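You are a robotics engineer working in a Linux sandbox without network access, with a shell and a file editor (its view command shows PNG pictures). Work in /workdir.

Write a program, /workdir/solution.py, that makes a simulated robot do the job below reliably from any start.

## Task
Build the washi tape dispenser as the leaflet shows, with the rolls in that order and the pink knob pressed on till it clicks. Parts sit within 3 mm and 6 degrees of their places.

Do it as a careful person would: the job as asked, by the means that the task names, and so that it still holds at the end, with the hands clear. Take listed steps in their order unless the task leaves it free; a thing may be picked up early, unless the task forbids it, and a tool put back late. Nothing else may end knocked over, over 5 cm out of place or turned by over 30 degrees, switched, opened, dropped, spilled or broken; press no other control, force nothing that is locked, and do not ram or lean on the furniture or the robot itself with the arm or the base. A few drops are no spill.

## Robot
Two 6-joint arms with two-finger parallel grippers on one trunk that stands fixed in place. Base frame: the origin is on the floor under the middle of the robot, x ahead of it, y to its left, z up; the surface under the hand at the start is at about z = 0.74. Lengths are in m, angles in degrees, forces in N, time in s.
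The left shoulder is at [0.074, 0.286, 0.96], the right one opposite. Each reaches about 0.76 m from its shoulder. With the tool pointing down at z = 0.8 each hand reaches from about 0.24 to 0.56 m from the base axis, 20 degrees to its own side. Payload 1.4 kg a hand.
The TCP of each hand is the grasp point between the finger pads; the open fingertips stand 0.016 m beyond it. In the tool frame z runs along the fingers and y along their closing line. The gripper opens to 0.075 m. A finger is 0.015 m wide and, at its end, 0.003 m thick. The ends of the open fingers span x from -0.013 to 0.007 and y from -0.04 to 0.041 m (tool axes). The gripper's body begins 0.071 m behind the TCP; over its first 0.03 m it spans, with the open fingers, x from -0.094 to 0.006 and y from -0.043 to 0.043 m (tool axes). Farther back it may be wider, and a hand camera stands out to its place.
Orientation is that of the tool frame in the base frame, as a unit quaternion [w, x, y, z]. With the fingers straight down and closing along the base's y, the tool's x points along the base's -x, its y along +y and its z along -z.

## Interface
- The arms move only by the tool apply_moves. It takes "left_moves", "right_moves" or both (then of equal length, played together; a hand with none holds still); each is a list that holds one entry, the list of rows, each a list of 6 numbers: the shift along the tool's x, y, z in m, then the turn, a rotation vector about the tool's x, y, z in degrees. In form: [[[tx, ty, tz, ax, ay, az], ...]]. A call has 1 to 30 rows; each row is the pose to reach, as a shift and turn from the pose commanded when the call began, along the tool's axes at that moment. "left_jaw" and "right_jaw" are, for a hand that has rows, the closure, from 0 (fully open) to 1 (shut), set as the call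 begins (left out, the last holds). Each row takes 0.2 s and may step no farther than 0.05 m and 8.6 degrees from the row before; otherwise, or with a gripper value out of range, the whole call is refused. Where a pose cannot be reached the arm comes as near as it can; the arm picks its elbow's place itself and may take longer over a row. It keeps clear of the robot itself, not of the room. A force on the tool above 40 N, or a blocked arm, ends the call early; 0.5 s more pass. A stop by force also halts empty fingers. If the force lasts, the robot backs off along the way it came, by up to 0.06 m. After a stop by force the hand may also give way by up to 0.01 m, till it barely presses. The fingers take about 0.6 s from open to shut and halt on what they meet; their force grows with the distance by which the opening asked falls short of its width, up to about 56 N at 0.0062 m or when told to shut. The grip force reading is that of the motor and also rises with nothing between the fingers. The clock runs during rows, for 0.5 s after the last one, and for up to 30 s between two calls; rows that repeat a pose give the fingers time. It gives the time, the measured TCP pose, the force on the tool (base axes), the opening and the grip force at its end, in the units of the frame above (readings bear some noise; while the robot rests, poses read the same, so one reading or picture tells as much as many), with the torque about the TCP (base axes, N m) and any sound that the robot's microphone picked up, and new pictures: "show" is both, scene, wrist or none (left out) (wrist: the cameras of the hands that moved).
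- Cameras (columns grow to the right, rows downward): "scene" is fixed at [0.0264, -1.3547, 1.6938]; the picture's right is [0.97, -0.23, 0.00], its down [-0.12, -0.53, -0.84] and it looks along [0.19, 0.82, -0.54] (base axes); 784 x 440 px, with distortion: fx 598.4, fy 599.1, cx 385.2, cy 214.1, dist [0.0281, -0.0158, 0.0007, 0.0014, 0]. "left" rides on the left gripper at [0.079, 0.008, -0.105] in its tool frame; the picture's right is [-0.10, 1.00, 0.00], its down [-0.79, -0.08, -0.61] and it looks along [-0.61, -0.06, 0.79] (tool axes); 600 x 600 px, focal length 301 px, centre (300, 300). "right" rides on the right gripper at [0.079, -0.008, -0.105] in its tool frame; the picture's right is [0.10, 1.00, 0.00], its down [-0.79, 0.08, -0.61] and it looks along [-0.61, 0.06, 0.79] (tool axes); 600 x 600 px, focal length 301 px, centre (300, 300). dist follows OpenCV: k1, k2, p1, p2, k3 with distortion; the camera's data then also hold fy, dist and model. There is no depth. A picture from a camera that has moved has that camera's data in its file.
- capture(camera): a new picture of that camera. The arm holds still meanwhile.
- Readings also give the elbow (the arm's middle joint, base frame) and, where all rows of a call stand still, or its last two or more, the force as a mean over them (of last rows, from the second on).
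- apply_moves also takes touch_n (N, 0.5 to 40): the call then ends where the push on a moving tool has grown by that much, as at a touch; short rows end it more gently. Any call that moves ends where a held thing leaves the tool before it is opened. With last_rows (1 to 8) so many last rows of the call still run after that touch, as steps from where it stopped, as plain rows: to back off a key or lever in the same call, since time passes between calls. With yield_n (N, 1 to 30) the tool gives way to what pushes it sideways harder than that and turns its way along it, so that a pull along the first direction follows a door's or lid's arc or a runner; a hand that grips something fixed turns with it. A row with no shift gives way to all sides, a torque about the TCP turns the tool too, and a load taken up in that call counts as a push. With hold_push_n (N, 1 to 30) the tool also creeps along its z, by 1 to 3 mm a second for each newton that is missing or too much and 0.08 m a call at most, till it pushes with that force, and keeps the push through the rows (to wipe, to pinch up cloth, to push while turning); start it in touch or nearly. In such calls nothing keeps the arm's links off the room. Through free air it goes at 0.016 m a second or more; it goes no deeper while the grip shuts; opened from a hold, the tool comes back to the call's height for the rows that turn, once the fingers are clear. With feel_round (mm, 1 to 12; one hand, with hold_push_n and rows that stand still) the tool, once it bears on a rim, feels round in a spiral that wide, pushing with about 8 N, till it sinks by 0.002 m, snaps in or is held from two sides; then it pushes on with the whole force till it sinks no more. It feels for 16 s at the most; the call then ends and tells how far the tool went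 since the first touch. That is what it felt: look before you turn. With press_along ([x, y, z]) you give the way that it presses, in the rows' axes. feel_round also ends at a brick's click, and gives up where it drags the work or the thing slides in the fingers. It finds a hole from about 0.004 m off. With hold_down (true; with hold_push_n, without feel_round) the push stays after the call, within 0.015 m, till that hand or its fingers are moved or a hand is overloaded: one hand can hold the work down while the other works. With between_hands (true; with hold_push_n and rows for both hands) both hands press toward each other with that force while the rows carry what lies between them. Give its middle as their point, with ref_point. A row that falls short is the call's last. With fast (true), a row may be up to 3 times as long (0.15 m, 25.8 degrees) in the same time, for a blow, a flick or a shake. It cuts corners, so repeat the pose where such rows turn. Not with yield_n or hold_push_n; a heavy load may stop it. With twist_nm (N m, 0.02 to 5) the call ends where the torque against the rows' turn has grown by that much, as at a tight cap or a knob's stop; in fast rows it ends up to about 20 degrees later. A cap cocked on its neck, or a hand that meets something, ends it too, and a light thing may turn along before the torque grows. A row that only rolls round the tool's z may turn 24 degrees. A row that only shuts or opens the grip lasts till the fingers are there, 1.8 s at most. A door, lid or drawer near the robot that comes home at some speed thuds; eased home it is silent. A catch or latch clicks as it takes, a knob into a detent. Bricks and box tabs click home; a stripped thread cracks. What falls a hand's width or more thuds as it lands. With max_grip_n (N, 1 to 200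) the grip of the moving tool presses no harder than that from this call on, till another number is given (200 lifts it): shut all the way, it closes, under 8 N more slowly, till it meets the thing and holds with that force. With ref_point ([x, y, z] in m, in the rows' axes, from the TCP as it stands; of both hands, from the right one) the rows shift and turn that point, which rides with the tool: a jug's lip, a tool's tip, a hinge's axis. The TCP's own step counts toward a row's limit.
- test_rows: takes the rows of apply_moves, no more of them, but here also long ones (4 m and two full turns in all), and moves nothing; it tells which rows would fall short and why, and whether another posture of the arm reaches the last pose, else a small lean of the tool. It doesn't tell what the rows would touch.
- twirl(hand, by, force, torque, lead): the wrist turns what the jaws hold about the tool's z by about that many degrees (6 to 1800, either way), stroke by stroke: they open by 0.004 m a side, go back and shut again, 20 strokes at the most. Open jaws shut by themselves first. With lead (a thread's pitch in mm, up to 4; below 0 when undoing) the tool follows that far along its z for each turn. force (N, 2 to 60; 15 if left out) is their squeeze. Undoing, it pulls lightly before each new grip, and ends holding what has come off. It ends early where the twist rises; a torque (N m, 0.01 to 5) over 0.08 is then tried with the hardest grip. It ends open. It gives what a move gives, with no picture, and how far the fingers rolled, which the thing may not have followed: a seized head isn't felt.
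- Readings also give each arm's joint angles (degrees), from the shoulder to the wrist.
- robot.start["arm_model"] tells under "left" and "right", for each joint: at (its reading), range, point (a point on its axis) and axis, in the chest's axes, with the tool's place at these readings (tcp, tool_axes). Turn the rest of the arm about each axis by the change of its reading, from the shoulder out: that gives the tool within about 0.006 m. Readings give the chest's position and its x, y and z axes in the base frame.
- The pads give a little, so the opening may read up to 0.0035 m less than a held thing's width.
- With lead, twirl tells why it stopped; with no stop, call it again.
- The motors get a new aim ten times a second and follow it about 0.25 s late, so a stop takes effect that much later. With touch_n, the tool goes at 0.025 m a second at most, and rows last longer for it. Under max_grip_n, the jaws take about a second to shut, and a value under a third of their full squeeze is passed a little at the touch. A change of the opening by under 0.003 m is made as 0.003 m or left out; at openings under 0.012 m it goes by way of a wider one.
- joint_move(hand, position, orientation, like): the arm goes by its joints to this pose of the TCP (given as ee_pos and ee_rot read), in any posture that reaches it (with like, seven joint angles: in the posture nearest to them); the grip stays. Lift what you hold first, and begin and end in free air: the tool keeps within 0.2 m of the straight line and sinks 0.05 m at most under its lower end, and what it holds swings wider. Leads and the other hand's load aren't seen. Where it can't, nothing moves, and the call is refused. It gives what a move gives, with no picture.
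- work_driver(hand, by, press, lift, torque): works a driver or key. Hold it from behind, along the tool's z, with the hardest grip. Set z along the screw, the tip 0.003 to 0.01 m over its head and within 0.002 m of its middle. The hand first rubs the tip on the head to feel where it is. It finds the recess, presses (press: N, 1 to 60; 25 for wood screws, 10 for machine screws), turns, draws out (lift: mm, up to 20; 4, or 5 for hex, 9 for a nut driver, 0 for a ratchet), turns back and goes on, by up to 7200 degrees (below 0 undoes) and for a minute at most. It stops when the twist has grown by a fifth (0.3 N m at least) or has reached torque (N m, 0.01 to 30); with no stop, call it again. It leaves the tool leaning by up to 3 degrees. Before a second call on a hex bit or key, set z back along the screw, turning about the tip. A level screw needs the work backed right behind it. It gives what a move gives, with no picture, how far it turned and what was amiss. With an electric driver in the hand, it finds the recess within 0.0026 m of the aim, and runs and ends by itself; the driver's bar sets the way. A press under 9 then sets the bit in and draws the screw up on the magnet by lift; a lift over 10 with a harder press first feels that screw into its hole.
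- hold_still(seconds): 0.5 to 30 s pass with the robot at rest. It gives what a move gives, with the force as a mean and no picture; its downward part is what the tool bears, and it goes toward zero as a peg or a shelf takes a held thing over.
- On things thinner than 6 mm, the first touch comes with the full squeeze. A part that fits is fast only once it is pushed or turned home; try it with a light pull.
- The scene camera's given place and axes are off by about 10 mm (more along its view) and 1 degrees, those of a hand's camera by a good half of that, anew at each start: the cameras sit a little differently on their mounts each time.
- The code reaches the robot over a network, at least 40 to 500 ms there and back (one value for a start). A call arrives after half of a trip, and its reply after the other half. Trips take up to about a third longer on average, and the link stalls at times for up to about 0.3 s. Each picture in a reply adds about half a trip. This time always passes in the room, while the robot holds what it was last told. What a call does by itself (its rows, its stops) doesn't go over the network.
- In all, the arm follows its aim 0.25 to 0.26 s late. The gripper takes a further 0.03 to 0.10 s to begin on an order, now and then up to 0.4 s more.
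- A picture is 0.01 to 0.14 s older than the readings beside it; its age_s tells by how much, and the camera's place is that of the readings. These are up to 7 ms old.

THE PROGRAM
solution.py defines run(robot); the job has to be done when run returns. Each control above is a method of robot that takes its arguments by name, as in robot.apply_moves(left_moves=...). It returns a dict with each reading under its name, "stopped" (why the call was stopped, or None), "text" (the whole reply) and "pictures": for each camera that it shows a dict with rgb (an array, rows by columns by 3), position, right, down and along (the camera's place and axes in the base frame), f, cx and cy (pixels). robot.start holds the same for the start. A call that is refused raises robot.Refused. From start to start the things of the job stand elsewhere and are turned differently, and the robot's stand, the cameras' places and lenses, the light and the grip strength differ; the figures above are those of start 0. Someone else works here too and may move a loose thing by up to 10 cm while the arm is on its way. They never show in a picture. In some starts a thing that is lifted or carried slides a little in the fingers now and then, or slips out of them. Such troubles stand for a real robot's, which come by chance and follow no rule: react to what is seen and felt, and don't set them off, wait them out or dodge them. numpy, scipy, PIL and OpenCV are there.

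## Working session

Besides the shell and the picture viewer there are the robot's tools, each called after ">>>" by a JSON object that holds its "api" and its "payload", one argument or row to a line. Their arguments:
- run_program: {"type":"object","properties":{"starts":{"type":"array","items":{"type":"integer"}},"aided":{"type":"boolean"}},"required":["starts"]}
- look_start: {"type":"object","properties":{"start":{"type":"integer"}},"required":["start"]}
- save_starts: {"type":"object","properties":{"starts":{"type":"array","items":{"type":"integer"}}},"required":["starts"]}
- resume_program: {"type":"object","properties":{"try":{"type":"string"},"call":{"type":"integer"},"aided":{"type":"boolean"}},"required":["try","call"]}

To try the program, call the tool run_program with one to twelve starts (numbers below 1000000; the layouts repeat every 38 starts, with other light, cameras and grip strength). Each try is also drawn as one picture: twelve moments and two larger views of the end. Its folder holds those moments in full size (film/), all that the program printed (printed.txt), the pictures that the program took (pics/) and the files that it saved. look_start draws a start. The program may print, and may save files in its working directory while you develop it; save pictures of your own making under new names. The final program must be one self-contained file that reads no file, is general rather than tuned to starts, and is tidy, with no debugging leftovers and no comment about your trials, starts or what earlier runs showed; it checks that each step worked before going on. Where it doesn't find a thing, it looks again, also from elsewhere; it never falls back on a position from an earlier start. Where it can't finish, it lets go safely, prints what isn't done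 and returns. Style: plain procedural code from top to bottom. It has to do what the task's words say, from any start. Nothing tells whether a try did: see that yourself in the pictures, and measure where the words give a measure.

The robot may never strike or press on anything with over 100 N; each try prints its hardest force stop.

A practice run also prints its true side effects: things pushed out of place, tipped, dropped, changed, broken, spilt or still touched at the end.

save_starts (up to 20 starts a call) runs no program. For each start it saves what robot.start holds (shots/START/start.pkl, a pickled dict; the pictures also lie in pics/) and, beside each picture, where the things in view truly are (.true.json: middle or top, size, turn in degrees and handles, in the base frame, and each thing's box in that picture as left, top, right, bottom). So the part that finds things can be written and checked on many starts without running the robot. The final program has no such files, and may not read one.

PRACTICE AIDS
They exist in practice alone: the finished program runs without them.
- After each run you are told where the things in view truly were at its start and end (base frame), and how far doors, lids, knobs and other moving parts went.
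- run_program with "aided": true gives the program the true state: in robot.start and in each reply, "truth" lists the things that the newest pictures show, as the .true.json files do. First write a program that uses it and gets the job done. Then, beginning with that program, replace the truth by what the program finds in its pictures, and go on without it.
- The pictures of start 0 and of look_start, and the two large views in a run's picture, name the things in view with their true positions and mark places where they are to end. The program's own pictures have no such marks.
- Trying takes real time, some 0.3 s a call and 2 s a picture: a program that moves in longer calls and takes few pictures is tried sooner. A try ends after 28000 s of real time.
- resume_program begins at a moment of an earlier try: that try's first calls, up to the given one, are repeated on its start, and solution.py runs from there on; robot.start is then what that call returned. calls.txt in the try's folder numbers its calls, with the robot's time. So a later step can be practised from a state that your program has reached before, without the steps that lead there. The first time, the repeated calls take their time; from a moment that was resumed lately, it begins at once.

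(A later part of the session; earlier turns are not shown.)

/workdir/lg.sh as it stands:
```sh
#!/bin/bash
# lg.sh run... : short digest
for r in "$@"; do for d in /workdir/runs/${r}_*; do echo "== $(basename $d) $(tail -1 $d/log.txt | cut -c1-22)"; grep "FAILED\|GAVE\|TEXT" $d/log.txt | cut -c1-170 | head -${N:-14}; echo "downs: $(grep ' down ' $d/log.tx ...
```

>>> {"api": "run_program", "payload": {
  "starts": [212,214,215,217,218,220,221,224,226,227,190,219]
}}

```text
start 212: the program ran to its end; ended at 880 s after 363 calls; force stops 0; side effects: none; picture: runs/049_start212/film.png
truly, at the start (base frame, m): dispenser cheek middle [0.34, 0.2, 0.773], turned -90.0 degrees; dispenser cheek middle [0.34, -0.14, 0.773], turned -90.0 degrees; patterned roll middle [0.538, -0.121, 0.753], turned -107.0 degrees; patterned roll middle [0.349, 0.328, 0.753], turned 115.0 degrees; patterned roll middle [0.428, -0.31, 0.753], turned 112.0 degrees; patterned roll middle [0.581, 0.157, 0.753], turned -101.0 degrees; patterned roll middle [0.36, -0.198, 0.753], turned -17.0 degrees; patterned roll middle [0.269, 0.185, 0.753], turned 42.0 degrees; dowel middle [0.313, 0.031, 0.767], turned 0.0 degrees; tear bar middle [0.4, 0.112, 0.762], turned 93.0 degrees; end knob middle [0.302, -0.287, 0.755], turned -107.0 degrees; taping board middle [0.43, 0.03, 0.751], turned -90.0 degrees; dispenser base middle [0.476, 0.03, 0.76], turned -90.0 degrees
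truly, at the end (base frame, m): dispenser cheek middle [0.491, 0.102, 0.777], turned -90.0 degrees; dispenser cheek middle [0.491, -0.044, 0.777], turned -90.0 degrees; patterned roll middle [0.489, 0.082, 0.784], turned -1.0 degrees; patterned roll middle [0.49, 0.061, 0.784], turned 178.0 degrees; patterned roll middle [0.491, 0.04, 0.784], turned -2.0 degrees; patterned roll middle [0.491, 0.019, 0.784], turned -1.0 degrees; patterned roll middle [0.49, -0.003, 0.784], turned 180.0 degrees; patterned roll middle [0.491, -0.023, 0.784], turned 180.0 degrees; dowel middle [0.491, 0.033, 0.784], turned 0.0 degrees; tear bar middle [0.443, 0.029, 0.766], turned 90.0 degrees; end knob middle [0.49, -0.059, 0.783], turned 0.0 degrees

start 214: the program ran to its end; ended at 26 s after 15 calls; force stops 0; side effects: none; picture: runs/049_start214/film.png
truly, at the start (base frame, m): dispenser cheek middle [0.44, 0.3, 0.773], turned -90.0 degrees; dispenser cheek middle [0.44, -0.04, 0.773], turned -90.0 degrees; patterned roll middle [0.687, -0.037, 0.753], turned 107.0 degrees; patterned roll middle [0.452, 0.45, 0.753], turned 133.0 degrees; patterned roll middle [0.514, -0.2, 0.753], turned -86.0 degrees; patterned roll middle [0.656, 0.407, 0.753], turned 46.0 degrees; patterned roll middle [0.664, -0.136, 0.753], turned 128.0 degrees; patterned roll middle [0.69, 0.33, 0.753], turned -97.0 degrees; dowel middle [0.413, 0.131, 0.767], turned 0.0 degrees; tear bar middle [0.456, 0.08, 0.762], turned 88.0 degrees; end knob middle [0.377, -0.095, 0.755], turned -178.0 degrees; taping board middle [0.53, 0.13, 0.751], turned -90.0 degrees; dispenser base middle [0.576, 0.13, 0.76], turned -90.0 degrees
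truly, at the end (base frame, m): dispenser cheek middle [0.44, 0.3, 0.773], turned -90.0 degrees; dispenser cheek middle [0.44, -0.04, 0.773], turned -90.0 degrees; patterned roll middle [0.687, -0.037, 0.753], turned 107.0 degrees; patterned roll middle [0.452, 0.45, 0.753], turned 133.0 degrees; patterned roll middle [0.514, -0.2, 0.753], turned -86.0 degrees; patterned roll middle [0.656, 0.407, 0.753], turned 46.0 degrees; patterned roll middle [0.664, -0.136, 0.753], turned 128.0 degrees; patterned roll middle [0.69, 0.33, 0.753], turned -97.0 degrees; dowel middle [0.413, 0.131, 0.767], turned 0.0 degrees; tear bar middle [0.456, 0.08, 0.762], turned 88.0 degrees; end knob middle [0.377, -0.095, 0.755], turned -178.0 degrees
Stopped, as the dispenser's base is not in sight. Not in place: left cheek, right cheek, red, orange, yellow, green, blue, purple, dowel, knob, bar

start 215: the program ran to its end; ended at 893 s after 426 calls; force stops 0; side effects: none; picture: runs/049_start215/film.png
truly, at the start (base frame, m): dispenser cheek middle [0.44, 0.1, 0.773], turned -90.0 degrees; dispenser cheek middle [0.44, -0.24, 0.773], turned -90.0 degrees; patterned roll middle [0.675, -0.17, 0.753], turned 119.0 degrees; patterned roll middle [0.399, 0.198, 0.753], turned -102.0 degrees; patterned roll middle [0.487, -0.386, 0.753], turned -130.0 degrees; patterned roll middle [0.443, 0.279, 0.753], turned -8.0 degrees; patterned roll middle [0.633, -0.326, 0.753], turned -4.0 degrees; patterned roll middle [0.601, 0.242, 0.753], turned -125.0 degrees; dowel middle [0.413, -0.069, 0.767], turned 0.0 degrees; tear bar middle [0.517, 0.111, 0.762], turned 119.0 degrees; end knob middle [0.513, -0.264, 0.755], turned -76.0 degrees; taping board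 middle [0.53, -0.07, 0.751], turned -90.0 degrees; dispenser base middle [0.576, -0.07, 0.76], turned -90.0 degrees
truly, at the end (base frame, m): dispenser cheek middle [0.594, 0.001, 0.777], turned -91.0 degrees; dispenser cheek middle [0.591, -0.144, 0.777], turned -91.0 degrees; patterned roll middle [0.593, -0.019, 0.784], turned -2.0 degrees; patterned roll middle [0.593, -0.04, 0.784], turned 178.0 degrees; patterned roll middle [0.593, -0.061, 0.785], turned -2.0 degrees; patterned roll middle [0.592, -0.082, 0.785], turned 178.0 degrees; patterned roll middle [0.591, -0.103, 0.785], turned -1.0 degrees; patterned roll middle [0.592, -0.124, 0.784], turned -2.0 degrees; dowel middle [0.593, -0.068, 0.783], turned -1.0 degrees; tear bar middle [0.545, -0.07, 0.766], turned 89.0 degrees; end knob middle [0.592, -0.16, 0.783], turned 179.0 degrees

start 217: the program ran to its end; ended at 817 s after 411 calls; force stops 0; side effects: none; picture: runs/049_start217/film.png
truly, at the start (base frame, m): dispenser cheek middle [0.34, 0.25, 0.773], turned -90.0 degrees; dispenser cheek middle [0.34, -0.09, 0.773], turned -90.0 degrees; patterned roll middle [0.486, -0.27, 0.753], turned -106.0 degrees; patterned roll middle [0.586, 0.073, 0.753], turned -101.0 degrees; patterned roll middle [0.383, 0.079, 0.753], turned -70.0 degrees; patterned roll middle [0.304, 0.4, 0.753], turned -165.0 degrees; patterned roll middle [0.381, -0.278, 0.753], turned 174.0 degrees; patterned roll middle [0.297, 0.307, 0.753], turned 161.0 degrees; dowel middle [0.313, 0.081, 0.767], turned 0.0 degrees; tear bar middle [0.576, 0.233, 0.762], turned -33.0 degrees; end knob middle [0.552, -0.172, 0.755], turned 15.0 degrees; taping board middle [0.43, 0.08, 0.751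], turned -90.0 degrees; dispenser base middle [0.476, 0.08, 0.76], turned -90.0 degrees
truly, at the end (base frame, m): dispenser cheek middle [0.491, 0.152, 0.777], turned -90.0 degrees; dispenser cheek middle [0.491, 0.007, 0.777], turned -90.0 degrees; patterned roll middle [0.491, 0.132, 0.784], turned 179.0 degrees; patterned roll middle [0.49, 0.112, 0.784], turned 179.0 degrees; patterned roll middle [0.49, 0.09, 0.784], turned -179.0 degrees; patterned roll middle [0.49, 0.069, 0.784], turned 0.0 degrees; patterned roll middle [0.49, 0.048, 0.784], turned -2.0 degrees; patterned roll middle [0.489, 0.027, 0.784], turned 180.0 degrees; dowel middle [0.492, 0.083, 0.784], turned 0.0 degrees; tear bar middle [0.444, 0.08, 0.766], turned -90.0 degrees; end knob middle [0.492, -0.009, 0.783], turned 0.0 degrees

start 218: the program ran to its end; ended at 1123 s after 485 calls; force stops 0; side effects: none; picture: runs/049_start218/film.png
truly, at the start (base frame, m): dispenser cheek middle [0.29, 0.25, 0.773], turned -90.0 degrees; dispenser cheek middle [0.29, -0.09, 0.773], turned -90.0 degrees; patterned roll middle [0.52, -0.176, 0.753], turned -147.0 degrees; patterned roll middle [0.436, 0.42, 0.753], turned -173.0 degrees; patterned roll middle [0.321, -0.21, 0.753], turned -151.0 degrees; patterned roll middle [0.322, 0.336, 0.753], turned 13.0 degrees; patterned roll middle [0.317, 0.101, 0.753], turned -175.0 degrees; patterned roll middle [0.338, 0.431, 0.753], turned -27.0 degrees; dowel middle [0.263, 0.081, 0.767], turned 0.0 degrees; tear bar middle [0.217, -0.186, 0.762], turned 65.0 degrees; end knob middle [0.221, -0.067, 0.755], turned 75.0 degrees; taping board middle [0.38, 0.08, 0.751], turned -90.0 degrees; dispenser base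 middle [0.426, 0.08, 0.76], turned -90.0 degrees; tape dispenser leaflet middle [0.698, 0.026, 0.873], turned -90.0 degrees
truly, at the end (base frame, m): dispenser cheek middle [0.443, 0.152, 0.777], turned -91.0 degrees; dispenser cheek middle [0.441, 0.007, 0.777], turned -90.0 degrees; patterned roll middle [0.442, 0.132, 0.784], turned -2.0 degrees; patterned roll middle [0.441, 0.111, 0.784], turned -1.0 degrees; patterned roll middle [0.442, 0.09, 0.785], turned -3.0 degrees; patterned roll middle [0.441, 0.07, 0.784], turned -1.0 degrees; patterned roll middle [0.442, 0.048, 0.784], turned -2.0 degrees; patterned roll middle [0.442, 0.028, 0.784], turned 179.0 degrees; dowel middle [0.442, 0.083, 0.783], turned 0.0 degrees; tear bar middle [0.395, 0.08, 0.766], turned 89.0 degrees; end knob middle [0.442, -0.009, 0.783], turned 180.0 degrees; taping board middle [0.38, 0.08, 0.751], turned -90.0 degrees

start 220: the program ran to its end; ended at 873 s after 391 calls; force stops 0; side effects: none; picture: runs/049_start220/film.png
truly, at the start (base frame, m): dispenser cheek middle [0.34, 0.25, 0.773], turned -90.0 degrees; dispenser cheek middle [0.34, -0.09, 0.773], turned -90.0 degrees; patterned roll middle [0.329, -0.049, 0.753], turned 90.0 degrees; patterned roll middle [0.393, 0.435, 0.753], turned -89.0 degrees; patterned roll middle [0.418, -0.235, 0.753], turned -107.0 degrees; patterned roll middle [0.254, 0.119, 0.751], turned 167.0 degrees; patterned roll middle [0.273, -0.259, 0.753], turned -67.0 degrees; patterned roll middle [0.502, 0.439, 0.753], turned 4.0 degrees; dowel middle [0.313, 0.081, 0.767], turned 0.0 degrees; tear bar middle [0.578, 0.014, 0.762], turned -89.0 degrees; end knob middle [0.548, -0.103, 0.755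], turned 23.0 degrees; taping board middle [0.43, 0.08, 0.751], turned -90.0 degrees; dispenser base middle [0.476, 0.08, 0.76], turned -90.0 degrees
truly, at the end (base frame, m): dispenser cheek middle [0.491, 0.152, 0.777], turned -90.0 degrees; dispenser cheek middle [0.492, 0.007, 0.777], turned -90.0 degrees; patterned roll middle [0.491, 0.131, 0.785], turned 179.0 degrees; patterned roll middle [0.491, 0.111, 0.785], turned 179.0 degrees; patterned roll middle [0.492, 0.09, 0.785], turned 179.0 degrees; patterned roll middle [0.492, 0.069, 0.784], turned 1.0 degrees; patterned roll middle [0.492, 0.047, 0.785], turned 180.0 degrees; patterned roll middle [0.491, 0.027, 0.785], turned 0.0 degrees; dowel middle [0.492, 0.083, 0.784], turned 0.0 degrees; tear bar middle [0.444, 0.08, 0.766], turned -90.0 degrees; end knob middle [0.493, -0.008, 0.783], turned 0.0 degrees

start 221: the program ran to its end; ended at 916 s after 481 calls; force stops 0; side effects: none; picture: runs/049_start221/film.png
truly, at the start (base frame, m): dispenser cheek middle [0.34, 0.1, 0.773], turned -90.0 degrees; dispenser cheek middle [0.34, -0.24, 0.773], turned -90.0 degrees; patterned roll middle [0.407, -0.299, 0.753], turned -154.0 degrees; patterned roll middle [0.376, -0.008, 0.753], turned 58.0 degrees; patterned roll middle [0.435, -0.402, 0.753], turned 69.0 degrees; patterned roll middle [0.409, 0.093, 0.753], turned 176.0 degrees; patterned roll middle [0.255, -0.338, 0.752], turned -103.0 degrees; patterned roll middle [0.347, 0.276, 0.753], turned -73.0 degrees; dowel middle [0.313, -0.069, 0.767], turned 0.0 degrees; tear bar middle [0.582, -0.091, 0.762], turned 87.0 degrees; end knob middle [0.549, -0.242, 0.755], turned 3.0 degrees; taping board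 middle [0.43, -0.07, 0.751], turned -90.0 degrees; dispenser base middle [0.476, -0.07, 0.76], turned -90.0 degrees; tape dispenser leaflet middle [0.72, -0.184, 0.873], turned -93.0 degrees
truly, at the end (base frame, m): dispenser cheek middle [0.49, 0.003, 0.777], turned -91.0 degrees; dispenser cheek middle [0.486, -0.138, 0.788], turned -92.0 degrees; patterned roll middle [0.489, -0.018, 0.784], turned -2.0 degrees; patterned roll middle [0.489, -0.039, 0.784], turned 0.0 degrees; patterned roll middle [0.491, -0.06, 0.784], turned 180.0 degrees; patterned roll middle [0.49, -0.08, 0.785], turned -3.0 degrees; patterned roll middle [0.488, -0.1, 0.786], turned -172.0 degrees; patterned roll middle [0.489, -0.12, 0.796], turned 174.0 degrees; dowel middle [0.489, -0.062, 0.789], turned -32.0 degrees; tear bar middle [0.443, -0.07, 0.766], turned 90.0 degrees; end knob middle [0.487, -0.153, 0.795], turned -11.0 degrees

start 224: the program ran to its end; ended at 1682 s after 945 calls; force stops 0; side effects: washi dowel is still touched; picture: runs/049_start224/film.png
truly, at the start (base frame, m): dispenser cheek middle [0.44, 0.15, 0.773], turned -90.0 degrees; dispenser cheek middle [0.44, -0.19, 0.773], turned -90.0 degrees; patterned roll middle [0.607, -0.347, 0.753], turned 80.0 degrees; patterned roll middle [0.571, 0.299, 0.753], turned -73.0 degrees; patterned roll middle [0.488, -0.381, 0.753], turned -20.0 degrees; patterned roll middle [0.555, 0.125, 0.753], turned 36.0 degrees; patterned roll middle [0.353, -0.096, 0.751], turned 22.0 degrees; patterned roll middle [0.412, 0.197, 0.753], turned -171.0 degrees; dowel middle [0.413, -0.019, 0.767], turned 0.0 degrees; tear bar middle [0.542, -0.247, 0.762], turned 142.0 degrees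; end knob middle [0.632, -0.174, 0.755], turned 124.0 degrees
truly, at the end (base frame, m): dispenser cheek middle [0.299, 0.474, 0.942], turned 1.0 degrees; dispenser cheek middle [0.59, -0.099, 0.777], turned -92.0 degrees; patterned roll middle [0.588, 0.046, 0.784], turned -14.0 degrees; patterned roll middle [0.594, 0.005, 0.784], turned -1.0 degrees; patterned roll middle [0.592, -0.017, 0.784], turned -2.0 degrees; patterned roll middle [0.593, -0.037, 0.784], turned 178.0 degrees; patterned roll middle [0.592, -0.058, 0.785], turned 178.0 degrees; patterned roll middle [0.591, -0.079, 0.784], turned -3.0 degrees; dowel middle [0.357, 0.478, 0.926], turned -116.0 degrees; tear bar middle [0.542, -0.248, 0.762], turned 142.0 degrees; end knob middle [0.632, -0.175, 0.755], turned 124.0 degrees
Stopped, as there is no room to set the dowel down. Not in place: dowel, knob, bar

start 226: the program ran to its end; ended at 777 s after 364 calls; force stops 0; side effects: none; picture: runs/049_start226/film.png
truly, at the start (base frame, m): dispenser cheek middle [0.34, 0.15, 0.773], turned -90.0 degrees; dispenser cheek middle [0.34, -0.19, 0.773], turned -90.0 degrees; patterned roll middle [0.448, -0.366, 0.753], turned -113.0 degrees; patterned roll middle [0.463, 0.147, 0.753], turned 166.0 degrees; patterned roll middle [0.547, -0.287, 0.753], turned -126.0 degrees; patterned roll middle [0.586, 0.014, 0.753], turned -98.0 degrees; patterned roll middle [0.585, 0.12, 0.753], turned -122.0 degrees; patterned roll middle [0.517, 0.293, 0.753], turned 23.0 degrees; dowel middle [0.313, -0.019, 0.767], turned 0.0 degrees; tear bar middle [0.4, 0.102, 0.762], turned 93.0 degrees; end knob middle [0.273, -0.359, 0.755], turned -47.0 degrees; taping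 board middle [0.43, -0.02, 0.751], turned -90.0 degrees; dispenser base middle [0.476, -0.02, 0.76], turned -90.0 degrees
truly, at the end (base frame, m): dispenser cheek middle [0.491, 0.052, 0.777], turned -90.0 degrees; dispenser cheek middle [0.491, -0.094, 0.777], turned -90.0 degrees; patterned roll middle [0.49, 0.032, 0.784], turned 178.0 degrees; patterned roll middle [0.491, 0.011, 0.784], turned 0.0 degrees; patterned roll middle [0.491, -0.01, 0.784], turned 179.0 degrees; patterned roll middle [0.49, -0.031, 0.784], turned 0.0 degrees; patterned roll middle [0.491, -0.052, 0.784], turned 0.0 degrees; patterned roll middle [0.49, -0.073, 0.784], turned 180.0 degrees; dowel middle [0.491, -0.017, 0.784], turned 180.0 degrees; tear bar middle [0.443, -0.02, 0.766], turned 90.0 degrees; end knob middle [0.491, -0.109, 0.783], turned 0.0 degrees

start 227: the program ran to its end; ended at 809 s after 372 calls; force stops 0; side effects: none; picture: runs/049_start227/film.png
truly, at the start (base frame, m): dispenser cheek middle [0.39, 0.15, 0.773], turned -90.0 degrees; dispenser cheek middle [0.39, -0.19, 0.773], turned -90.0 degrees; patterned roll middle [0.548, -0.317, 0.753], turned 101.0 degrees; patterned roll middle [0.596, 0.165, 0.753], turned 41.0 degrees; patterned roll middle [0.339, -0.288, 0.753], turned -178.0 degrees; patterned roll middle [0.347, 0.289, 0.753], turned 73.0 degrees; patterned roll middle [0.552, -0.172, 0.753], turned 17.0 degrees; patterned roll middle [0.431, 0.214, 0.753], turned -106.0 degrees; dowel middle [0.363, -0.019, 0.767], turned 0.0 degrees; tear bar middle [0.638, -0.076, 0.762], turned -108.0 degrees; end knob middle [0.611, -0.276, 0.755], turned 33.0 degrees; taping board middle [0.48, -0.02,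 0.751], turned -90.0 degrees; dispenser base middle [0.526, -0.02, 0.76], turned -90.0 degrees
truly, at the end (base frame, m): dispenser cheek middle [0.541, 0.052, 0.777], turned -89.0 degrees; dispenser cheek middle [0.543, -0.093, 0.777], turned -89.0 degrees; patterned roll middle [0.541, 0.033, 0.784], turned 0.0 degrees; patterned roll middle [0.541, 0.011, 0.784], turned 180.0 degrees; patterned roll middle [0.543, -0.01, 0.784], turned -1.0 degrees; patterned roll middle [0.543, -0.031, 0.785], turned 179.0 degrees; patterned roll middle [0.542, -0.052, 0.784], turned 1.0 degrees; patterned roll middle [0.543, -0.073, 0.785], turned 1.0 degrees; dowel middle [0.543, -0.017, 0.784], turned 1.0 degrees; tear bar middle [0.495, -0.021, 0.766], turned -89.0 degrees; end knob middle [0.544, -0.109, 0.783], turned 1.0 degrees

start 190: the program ran to its end; ended at 890 s after 404 calls; force stops 0; side effects: none; picture: runs/049_start190/film.png
truly, at the start (base frame, m): dispenser cheek middle [0.29, 0.2, 0.773], turned -90.0 degrees; dispenser cheek middle [0.29, -0.14, 0.773], turned -90.0 degrees; patterned roll middle [0.322, -0.294, 0.753], turned 170.0 degrees; patterned roll middle [0.538, 0.149, 0.753], turned 106.0 degrees; patterned roll middle [0.514, -0.215, 0.753], turned -54.0 degrees; patterned roll middle [0.483, 0.283, 0.753], turned -63.0 degrees; patterned roll middle [0.497, -0.133, 0.753], turned -130.0 degrees; patterned roll middle [0.325, 0.295, 0.753], turned 110.0 degrees; dowel middle [0.263, 0.031, 0.767], turned 0.0 degrees; tear bar middle [0.382, 0.202, 0.762], turned 88.0 degrees; end knob middle [0.208, 0.025, 0.753], turned 154.0 degrees; taping board middle [0.38, 0.03, 0.751], turned -90.0 degrees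; dispenser base middle [0.426, 0.03, 0.76], turned -90.0 degrees; tape dispenser leaflet middle [0.699, -0.06, 0.873], turned -86.0 degrees
truly, at the end (base frame, m): dispenser cheek middle [0.441, 0.102, 0.777], turned -90.0 degrees; dispenser cheek middle [0.441, -0.043, 0.777], turned -90.0 degrees; patterned roll middle [0.44, 0.083, 0.784], turned 0.0 degrees; patterned roll middle [0.441, 0.061, 0.784], turned -1.0 degrees; patterned roll middle [0.441, 0.041, 0.784], turned -180.0 degrees; patterned roll middle [0.44, 0.02, 0.784], turned 180.0 degrees; patterned roll middle [0.441, -0.002, 0.784], turned 179.0 degrees; patterned roll middle [0.44, -0.023, 0.784], turned 1.0 degrees; dowel middle [0.442, 0.033, 0.783], turned 0.0 degrees; tear bar middle [0.394, 0.03, 0.766], turned 90.0 degrees; end knob middle [0.442, -0.059, 0.783], turned 0.0 degrees

start 219: the program ran to its end; ended at 771 s after 396 calls; force stops 0; side effects: none; picture: runs/049_start219/film.png
truly, at the start (base frame, m): dispenser cheek middle [0.49, 0.15, 0.773], turned -90.0 degrees; dispenser cheek middle [0.49, -0.19, 0.773], turned -90.0 degrees; patterned roll middle [0.412, -0.317, 0.753], turned 129.0 degrees; patterned roll middle [0.466, 0.27, 0.753], turned 161.0 degrees; patterned roll middle [0.564, -0.228, 0.753], turned -139.0 degrees; patterned roll middle [0.735, 0.254, 0.753], turned -8.0 degrees; patterned roll middle [0.525, 0.075, 0.753], turned -116.0 degrees; patterned roll middle [0.616, 0.283, 0.753], turned 131.0 degrees; dowel middle [0.463, -0.019, 0.767], turned 0.0 degrees; tear bar middle [0.737, 0.083, 0.762], turned -71.0 degrees; end knob middle [0.547, -0.374, 0.755], turned 162.0 degrees; taping board middle [0.58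, -0.02, 0.751], turned -90.0 degrees; dispenser base middle [0.626, -0.02, 0.76], turned -90.0 degrees
truly, at the end (base frame, m): dispenser cheek middle [0.642, 0.052, 0.777], turned -90.0 degrees; dispenser cheek middle [0.641, -0.093, 0.777], turned -90.0 degrees; patterned roll middle [0.641, 0.032, 0.785], turned -2.0 degrees; patterned roll middle [0.641, 0.011, 0.784], turned 178.0 degrees; patterned roll middle [0.64, -0.01, 0.784], turned 178.0 degrees; patterned roll middle [0.64, -0.031, 0.784], turned -2.0 degrees; patterned roll middle [0.64, -0.052, 0.784], turned 178.0 degrees; patterned roll middle [0.642, -0.073, 0.784], turned 179.0 degrees; dowel middle [0.642, -0.017, 0.784], turned -1.0 degrees; tear bar middle [0.594, -0.02, 0.766], turned -90.0 degrees; end knob middle [0.641, -0.109, 0.783], turned -1.0 degrees
```

```bash
cd /workdir; N=6 ./lg.sh 049 | cut -c1-200; cat src/f_survey.py
```

```text
== 049_start190 [400 882s 1009r] STATE
[274 621s 672r] FAILED the purple slipped out of the fingers
[375 834s 953r] TEXT left ['heard: snap']
[375 834s 953r] TEXT right ['heard: snap']
downs: lef lef lef lef rig red ora yel gre blu pur bar  pecks 1 dowel 8
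== 049_start212 [359 871s 979r] STATE 
[297 728s 769r] FAILED the knob is not where it was
[336 822s 912r] TEXT left ['heard: snap']
[336 822s 912r] TEXT right ['heard: snap']
downs: lef rig red ora yel gre blu pur bar  pecks 1 dowel 8
== 049_start214 [12 20s 17r] GAVE UP t
[12 20s 17r] GAVE UP the dispenser's base is not in sight
downs:  pecks 0 dowel 0
Stopped, as the dispenser's base is not in sight. Not in place: left cheek, right cheek, red, orange, yellow, green, blue, purple, dowel, knob, bar
== 049_start215 [422 885s 1001r] STATE
[176 382s 397r] TEXT right ['stopped in row 4 (right hand): the held thing left the tool; the commanded pose is now the measured one']
[176 382s 397r] FAILED the yellow slipped out of the fingers
[375 797s 899r] TEXT left ['heard: snap', 'stopped in row 7 (left hand): the arm was blocked; the commanded pose is now the measured one']
[376 797s 901r] TEXT right ['heard: snap', 'stopped in row 7 (left hand): the arm was blocked; the commanded pose is now the measured one']
[390 824s 933r] TEXT left ['stopped in row 4 (left hand): the held thing left the tool; the commanded pose is now the measured one']
[390 824s 933r] FAILED the bar slipped out of the fingers
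downs: lef rig rig red ora yel gre blu pur bar  pecks 1 dowel 10
== 049_start217 [407 810s 911r] STATE 
[217 434s 455r] FAILED the green is not where it was
[381 762s 846r] TEXT left ['heard: snap']
[381 762s 846r] TEXT right ['heard: snap']
downs: lef lef lef rig red ora yel gre blu pur bar  pecks 1 dowel 8
== 049_start218 [481 1115s 1217r] STAT
[103 246s 285r] FAILED the red is not where it was
[407 956s 1061r] TEXT right ['right hand out of reach, approached as far as the arm can: row 3 (row 3: joint 6 at its end (1 is at the shoulder); short by 0.004 m and 3.0
[408 956s 1062r] FAILED out of reach
[453 1052s 1156r] TEXT left ['heard: snap']
[453 1052s 1156r] TEXT right ['heard: snap']
downs: lef rig rig red ora yel gre gre gre gre blu pur bar  pecks 1 dowel 9
== 049_start219 [392 765s 899r] STATE 
[364 715s 832r] TEXT left ['heard: snap', 'stopped in row 8 (left hand): the arm was blocked; the commanded pose is now the measured one']
[365 715s 833r] TEXT right ['heard: snap', 'stopped in row 8 (left hand): the arm was blocked; the commanded pose is now the measured one']
downs: lef rig red ora yel gre blu pur bar  pecks 1 dowel 11
== 049_start220 [387 865s 1004r] STATE
[56 131s 132r] TEXT left ['stopped in row 4 (left hand): the held thing left the tool; the commanded pose is now the measured one']
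[56 131s 132r] FAILED the left cheek slipped out of the fingers
[346 776s 873r] TEXT left ['heard: snap']
[346 776s 873r] TEXT right ['heard: snap']
downs: lef rig red ora yel gre blu pur bar bar bar  pecks 1 dowel 8
== 049_start221 [477 909s 1025r] STATE
[320 647s 726r] TEXT left ['heard: snap']
[320 647s 726r] TEXT right ['heard: snap']
[331 671s 759r] FAILED the arm fell short
[338 681s 770r] FAILED out of reach
[346 692s 780r] FAILED the bar is not where it was
[362 720s 816r] FAILED out of reach
downs: lef rig red ora yel gre blu pur bar  pecks 1 dowel 9
== 049_start224 [944 1664s 2038r] FAIL
[122 252s 268r] TEXT left ['stopped in row 8 (left hand): the held thing left the tool; the commanded pose is now the measured one']
[122 252s 268r] FAILED the orange slipped out of the fingers
[214 445s 461r] TEXT left ['stopped in row 3 (left hand): the held thing left the tool; the commanded pose is now the measured one']
[214 445s 461r] FAILED the green slipped out of the fingers
[272 562s 574r] TEXT right ['heard: thud', 'stopped in row 9 (right hand): the held thing left the tool; the commanded pose is now the measured one']
[272 562s 574r] FAILED the blue slipped out of the fingers
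downs: lef rig red ora yel gre blu pur  pecks 0 dowel 114
Stopped, as there is no room to set the dowel down. Not in place: dowel, knob, bar
== 049_start226 [360 769s 881r] STATE 
[336 725s 821r] TEXT left ['heard: snap']
[336 725s 821r] TEXT right ['heard: snap']
downs: lef rig red ora yel gre blu pur bar  pecks 1 dowel 8
== 049_start227 [368 801s 924r] STATE 
[344 748s 854r] TEXT left ['heard: snap']
[344 748s 854r] TEXT right ['heard: snap']
downs: lef rig red ora yel gre blu pur bar  pecks 2 dowel 8


# ---------------------------------------------------------------- calibration
# The readings are off by joint offsets, a shifted foot and a shifted camera. The open fingers in the picture tell
# where the camera sits, and pictures of the dispenser's base from several sides tell the rest.

def begin(robot):
    start = robot.start
    for hand in HANDS:
        axes, picture = start["arm_model"][hand]["point"], start["pictures"][hand]
        foot = shift(*(np.array(start["chest position"]) + [axes[0][0], axes[0][1], axes[1][2]]))
        mount = inv(read_pose(start, hand)) @ read_camera(picture)
        arms[hand] = dict(foot=foot, true_foot=foot, offsets=np.zeros(6), mount=mount, given_mount=mount, q=np.zeros(6),
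                          park=angles(inv(foot) @ shift(0.28, 0.47 * SIDE[hand], 0.97) @ DOWN), views=[])
    note(start)
    kinds = {"base": BASE, "dowel": DOWEL, "left cheek": CHEEK, "right cheek": CHEEK, "bar": BAR, "knob": KNOB, **ROLLS}
    things.update({name: dict(kind=what, on=None, pose=None, last=shift(0.4, 0, BOARD_TOP), tried=[]) for name, what in kinds.items()})
    fixtures[:] = [(PLATFORM, shift(z=arms["left"]["foot"][2, 3])), (TABLE, shift(0.6, 0, BOARD_TOP))]
    for hand in HANDS:
        take_aim(robot, hand)


def place_base(T):
    things["base"].update(pose=T, seen=True)
    fixtures[2:] = [(BOARD, T)] + [(LEAFLET_ROOM, T @ shift(0.145, y, -BOARD_THICKNESS)) for y in (-0.2, 0.2)]


def rough_base(view, expected):
    """The base's pose in a view whose camera may be some degrees off."""
    X = inv(view["camera"]) @ expected
    sight = X[:3, 3] / np.linalg.norm(X[:3, 3])
    grid = np.arange(-0.17, 0.171, 0.012)
    turns = products(products(turn(0, grid), turn(1, grid)), np.array([pose(np.r_[0, 0, 0, sight * a * DEG]) for a in (-7, -3.5, 0, 3.5, 7)]))
    others = surroundings(view, "base")[-6:]
    T = best_of(view, BASE["solids"], expected, view["camera"] @ turns @ X, [(BOARD, expected)] + others)
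    found = []
    for pockets in (0, 1, -1):
        start = T @ shift(y=pockets * POCKET_PITCH)
        found.append(fit(view, BASE["solids"], expected, [(BOARD, start)] + others, (20, 20, 20, 6, 6, 6), reaches=(16, 10, 6, 3, 3), start=start))
        if found[-1][1] > 0.93:
            break
    return max(found, key=lambda item: item[1])


def look_from(robot, hand, T):
    """The view from a tool pose, or None if the arm does not get there."""
    try:
        travel(robot, hand, T)
    except Failed:
        return None
    return snap(robot, hand)


def find_base(robot, hand):
    for x, y, pitch in ((0.38, 0.06, 18), (0.46, 0.0, 25), (0.36, 0.2, 15), (0.3, -0.03, 10)):
        view = look_from(robot, hand, shift(x, y * SIDE[hand], 0.98) @ ry(-pitch) @ DOWN)
        if view is None:
            continue
        found = [rough_base(view, T) for _, T in guesses(view, BASE, shift(z=BOARD_TOP), range(-10, 11, 5), 2)]
        T, share = max(found, key=lambda item: item[1], default=(None, 0))
        log("first base view", share)
        if share > 0.8:
            arms[hand]["views"].append(dict(view, base=inv(view["camera"]) @ T))
            return T
    raise Failed("the dispenser's base is not in sight")


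def base_views(hand, count):
    """Tool poses that show the base, as unlike each other as the arm allows."""
    turns = products(products(rz(np.arange(-100, 101, 20)), ry(-np.arange(-10, 51, 15))), rx([-25, 0, 25]) @ DOWN)
    tools = shift(*things["base"]["pose"][:3, 3]) @ products(turns, shift(x=[-0.015, -0.03], z=[-0.12, -0.19]))
    q = angles_for(hand, tools)
    q = q[(leeway(hand, q) > 8) & (tools[:, 2, 3] > BOARD_TOP + 0.10)]
    q = q[arm_clearance(hand, q, FULL_OPENING, obstacles(hand)) > 0.025]
    chosen = [arms[hand]["q"]]
    for _ in range(count):
        chosen.append(q[np.linalg.norm((q[:, None] - chosen) * [2, 1, 1, 1, 1.5, 0.7], axis=2).min(1).argmax()])
    return tool_at(hand, np.array(sorted(chosen[1:], key=lambda q: q[5])))


def calibrate_mount(hand, views):
    """The camera's place on the hand, from the fingers' outline in the mean of some views."""
    arm = arms[hand]
    view = dict(views[0], image=np.mean([view["image"] for view in views], 0), camera=arm["given_mount"])
    shapes = [[hull(body["corners"] / MM + [0, s * view["width"] / 2 / MM, 0]) for body in FINGERS[s]] for s in (1, -1)]
    tips, roots = [[solid(shape, BLACK) for finger in shapes for shape in finger[part]] for part in (slice(2), slice(2, 3))]
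    across, along = np.arange(-14, 15) * MM, np.arange(-20, 21, 2) * MM
    shifts = view["camera"] @ shift(*np.meshgrid(across, across, along)).reshape(-1, 4, 4) @ inv(view["camera"])
    T = best_of(view, tips, shift(), shifts, [(roots + PALM[:1], shift())])
    T, share = fit(view, tips, shift(), [(roots + PALM[:1], T)], (6, 6, 8, 0.4, 0.4, 0.4), reaches=(5, 3, 3), start=T)
    arm["finger_mount"] = inv(T) @ arm["given_mount"] if share > 0.5 else None
    log("mount", hand, share, unpose(inv(arm["given_mount"]) @ inv(T) @ arm["given_mount"]) / ([MM] * 3 + [DEG] * 3))


def calibrate():
    """Fits both arms' errors and the base's place to all views of the base."""
    base = things["base"]["pose"]
    scale = np.r_[np.tile([3 * DEG] * 6 + [9 * MM] * 3 + [0.4 * DEG] * 3 + [4 * MM] * 3 + [0.5 * DEG] * 3, 2), 0.1, 0.1, 10 * DEG]
    hands = [hand for hand in HANDS if arms[hand]["views"]]
    angles_seen = {hand: np.array([view["q"] for view in arms[hand]["views"]]) for hand in hands}
    bases_seen = {hand: np.array([view["base"] for view in arms[hand]["views"]]) for hand in hands}

    def adopt(x):
        for hand, errors in zip(HANDS, (x * scale)[:36].reshape(2, 3, 6)):
            arm = arms[hand]
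            arm.update(offsets=errors[0], true_foot=arm["foot"] @ pose(errors[1]), mount=arm["given_mount"] @ pose(errors[2]))
        dx, dy, yaw = (x * scale)[36:]
        return shift(base[0, 3] + dx, base[1, 3] + dy, BOARD_TOP) @ turn(2, yaw)

    def misfit(x):
        T, misses = adopt(x), [x]
        for hand in hands:
            arm = arms[hand]
            seen = tool_at(hand, angles_seen[hand]) @ arm["mount"] @ bases_seen[hand]
            misses.append((unpose(inv(T) @ seen) / ([1.0 * MM] * 3 + [0.3 * DEG] * 3)).ravel())
            if arm.get("finger_mount") is not None:
                misses.append(unpose(inv(arm["mount"]) @ arm["finger_mount"]) / ([0.7 * MM] * 3 + [0.3 * DEG] * 3))
        return np.concatenate(misses)

    result = least_squares(misfit, np.zeros(39), loss="soft_l1", f_scale=2.0, max_nfev=25)
    place_base(adopt(result.x))
    log("calibrated", np.sqrt(np.mean(result.fun[39:] ** 2)), things["base"]["pose"][:3, 3] / MM)


def calibrate_arm(robot, hand):
    arm = arms[hand]
    T = find_base(robot, hand)
    if things["base"]["pose"] is None:
        place_base(shift(T[0, 3], T[1, 3], BOARD_TOP))
    calibrate()
    views = []
    for target in base_views(hand, 6):
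        view = look_from(robot, hand, target)
        if view is None:
            continue
        views.append(view)
        T, share = rough_base(view, things["base"]["pose"])
        log("base view", share)
        if share > 0.8:
            arm["views"].append(dict(view, base=inv(view["camera"]) @ T))
            calibrate()
    calibrate_mount(hand, views)
    calibrate()


# ---------------------------------------------------------------- finding the parts

def measure(view, name, expected, spread, search=False):
    """A thing's pose near where it is expected, or with search farther off, and from 0 to 1 how surely it is there."""
    what, others = things[name]["kind"], surroundings(view, name)
    T, share = fit(view, what["solids"], expected, others, spread, reaches=(8, 5, 3))
    if search and share < 0.9:
        far, far_share = fit(view, what["solids"], expected, others, np.array(spread) * [2, 2, 1, 2.5, 2.5, 2], reaches=(24, 16, 10, 5, 3))
        if far_share > share + 0.04:
            T, share = far, far_share
    in_sight, match = coloured(view, what, T, others)
    log("measure", name, share, in_sight, match, unpose(T @ shift(*-expected[:3, 3]) @ inv(expected @ shift(*-expected[:3, 3])))[3:] / DEG, (T - expected)[:3, 3] / MM)
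    return T, share * min(1, match / (0.45 if what["hollow"] else 0.7)) * min(1, in_sight / 0.3)


def sightings(views, name, rests, heights=(0,)):
    """Where the views seem to show a loose part: pairs of sureness and pose, the surest first."""
    what, found = things[name]["kind"], []
    scene = room(name)
    taken = [item for item in scene if any(item[0] is thing["kind"]["solids"] for thing in things.values())]
    for height in heights:
        for rest, yaws in rests:
            likely = [(score - 0.5 * distance(T, view["camera"]), view, T) for view in views
                      for score, T in guesses(view, what, shift(z=BOARD_TOP + height) @ rest, yaws, 4 if what["colour"] == WOOD else 2)
                      if (clearance(carry(T, what["inner"]), taken) < 0).mean() < 0.3
                      and clearance(carry(T, what["skin"]), scene).min() < 0.022]
            for _, view, T in sorted(likely, key=lambda item: -item[0])[:5]:
                T, sureness = measure(view, name, T, (10, 10, 1, 1, 1, 10))
                if 0.2 < sureness < 0.85:
                    tilted, tilted_sureness = measure(view, name, T, (10, 10, 8, 12, 12, 12))
                    if tilted_sureness > sureness + 0.08:
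                        T, sureness = tilted, tilted_sureness - 0.08
                found.append((sureness, T))
                if sureness > 0.85 and len(heights) == 1:
                    return found[-1:]
    log("sightings", name, [(round(s, 2), (T[:3, 3] / MM).round()) for s, T in sorted(found, key=lambda item: -item[0])[:4]])
    return sorted([item for item in found if item[0] > 0.35], key=lambda item: -item[0])


def overviews(robot, hand):
    """Views of this hand's side of the table."""
    x, y, _ = fixtures[2][1][:3, 3]
    views = [look_from(robot, hand, shift(min(x + ahead, 0.56), y + aside * SIDE[hand], 0.96) @ ry(-pitch) @ DOWN)
             for ahead, aside, pitch in ((-0.17, 0.06, 0), (-0.02, 0.22, 20), (-0.17, 0.28, 0))]
    return [view for view in views if view is not None]


def place_leaflet(views):
    base = where("base")
    places = shift(*np.meshgrid(np.arange(0.13, 0.23, 0.005), np.arange(-0.2, 0.2, 0.01)), -BOARD_THICKNESS)
    candidates = products(base @ places, rz(np.arange(-12, 13, 2)))
    scores = sum(edge_scores(view, LEAFLET, base @ shift(0.18, 0, -BOARD_THICKNESS), candidates, surroundings(view)[:-3]) for view in views)
    fixtures[3:] = [(LEAFLET_ROOM, candidates[np.argmax(scores)])]
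    log("leaflet", dp(inv(base) @ fixtures[3][1]))


def survey(robot):
    views = []
    for hand in HANDS:
        park(robot, OTHER[hand])
        calibrate_arm(robot, hand)
        views += overviews(robot, hand)
    for view in views:
        view["camera"] = tool_at(view["hand"], view["q"]) @ arms[view["hand"]]["mount"]
    place_leaflet(views)
    for name, thing in list(things.items())[1:]:
        thing["pose"] = next((T for sureness, T in sightings(views, name, thing["kind"]["rests"]) if sureness > 0.55), None)
        log("spot", name, None if thing["pose"] is None else thing["pose"][:3, 3] / MM)
    cheeks = [things[hand + " cheek"] for hand in HANDS]
    if all(cheek["pose"] is not None for cheek in cheeks) and cheeks[0]["pose"][1, 3] < cheeks[1]["pose"][1, 3]:
        cheeks[0]["pose"], cheeks[1]["pose"] = cheeks[1]["pose"], cheeks[0]["pose"]
    for name, stand in (("left cheek", CHEEK_HOLDER), ("right cheek", CHEEK_HOLDER), ("dowel", DOWEL_RESTS)):
        if things[name]["pose"] is not None:
            T = where(name)
            fixtures.append((stand, shift(*T[:3, 3]) @ turn(2, np.arctan2(-T[0, 1], T[1, 1]))))
```

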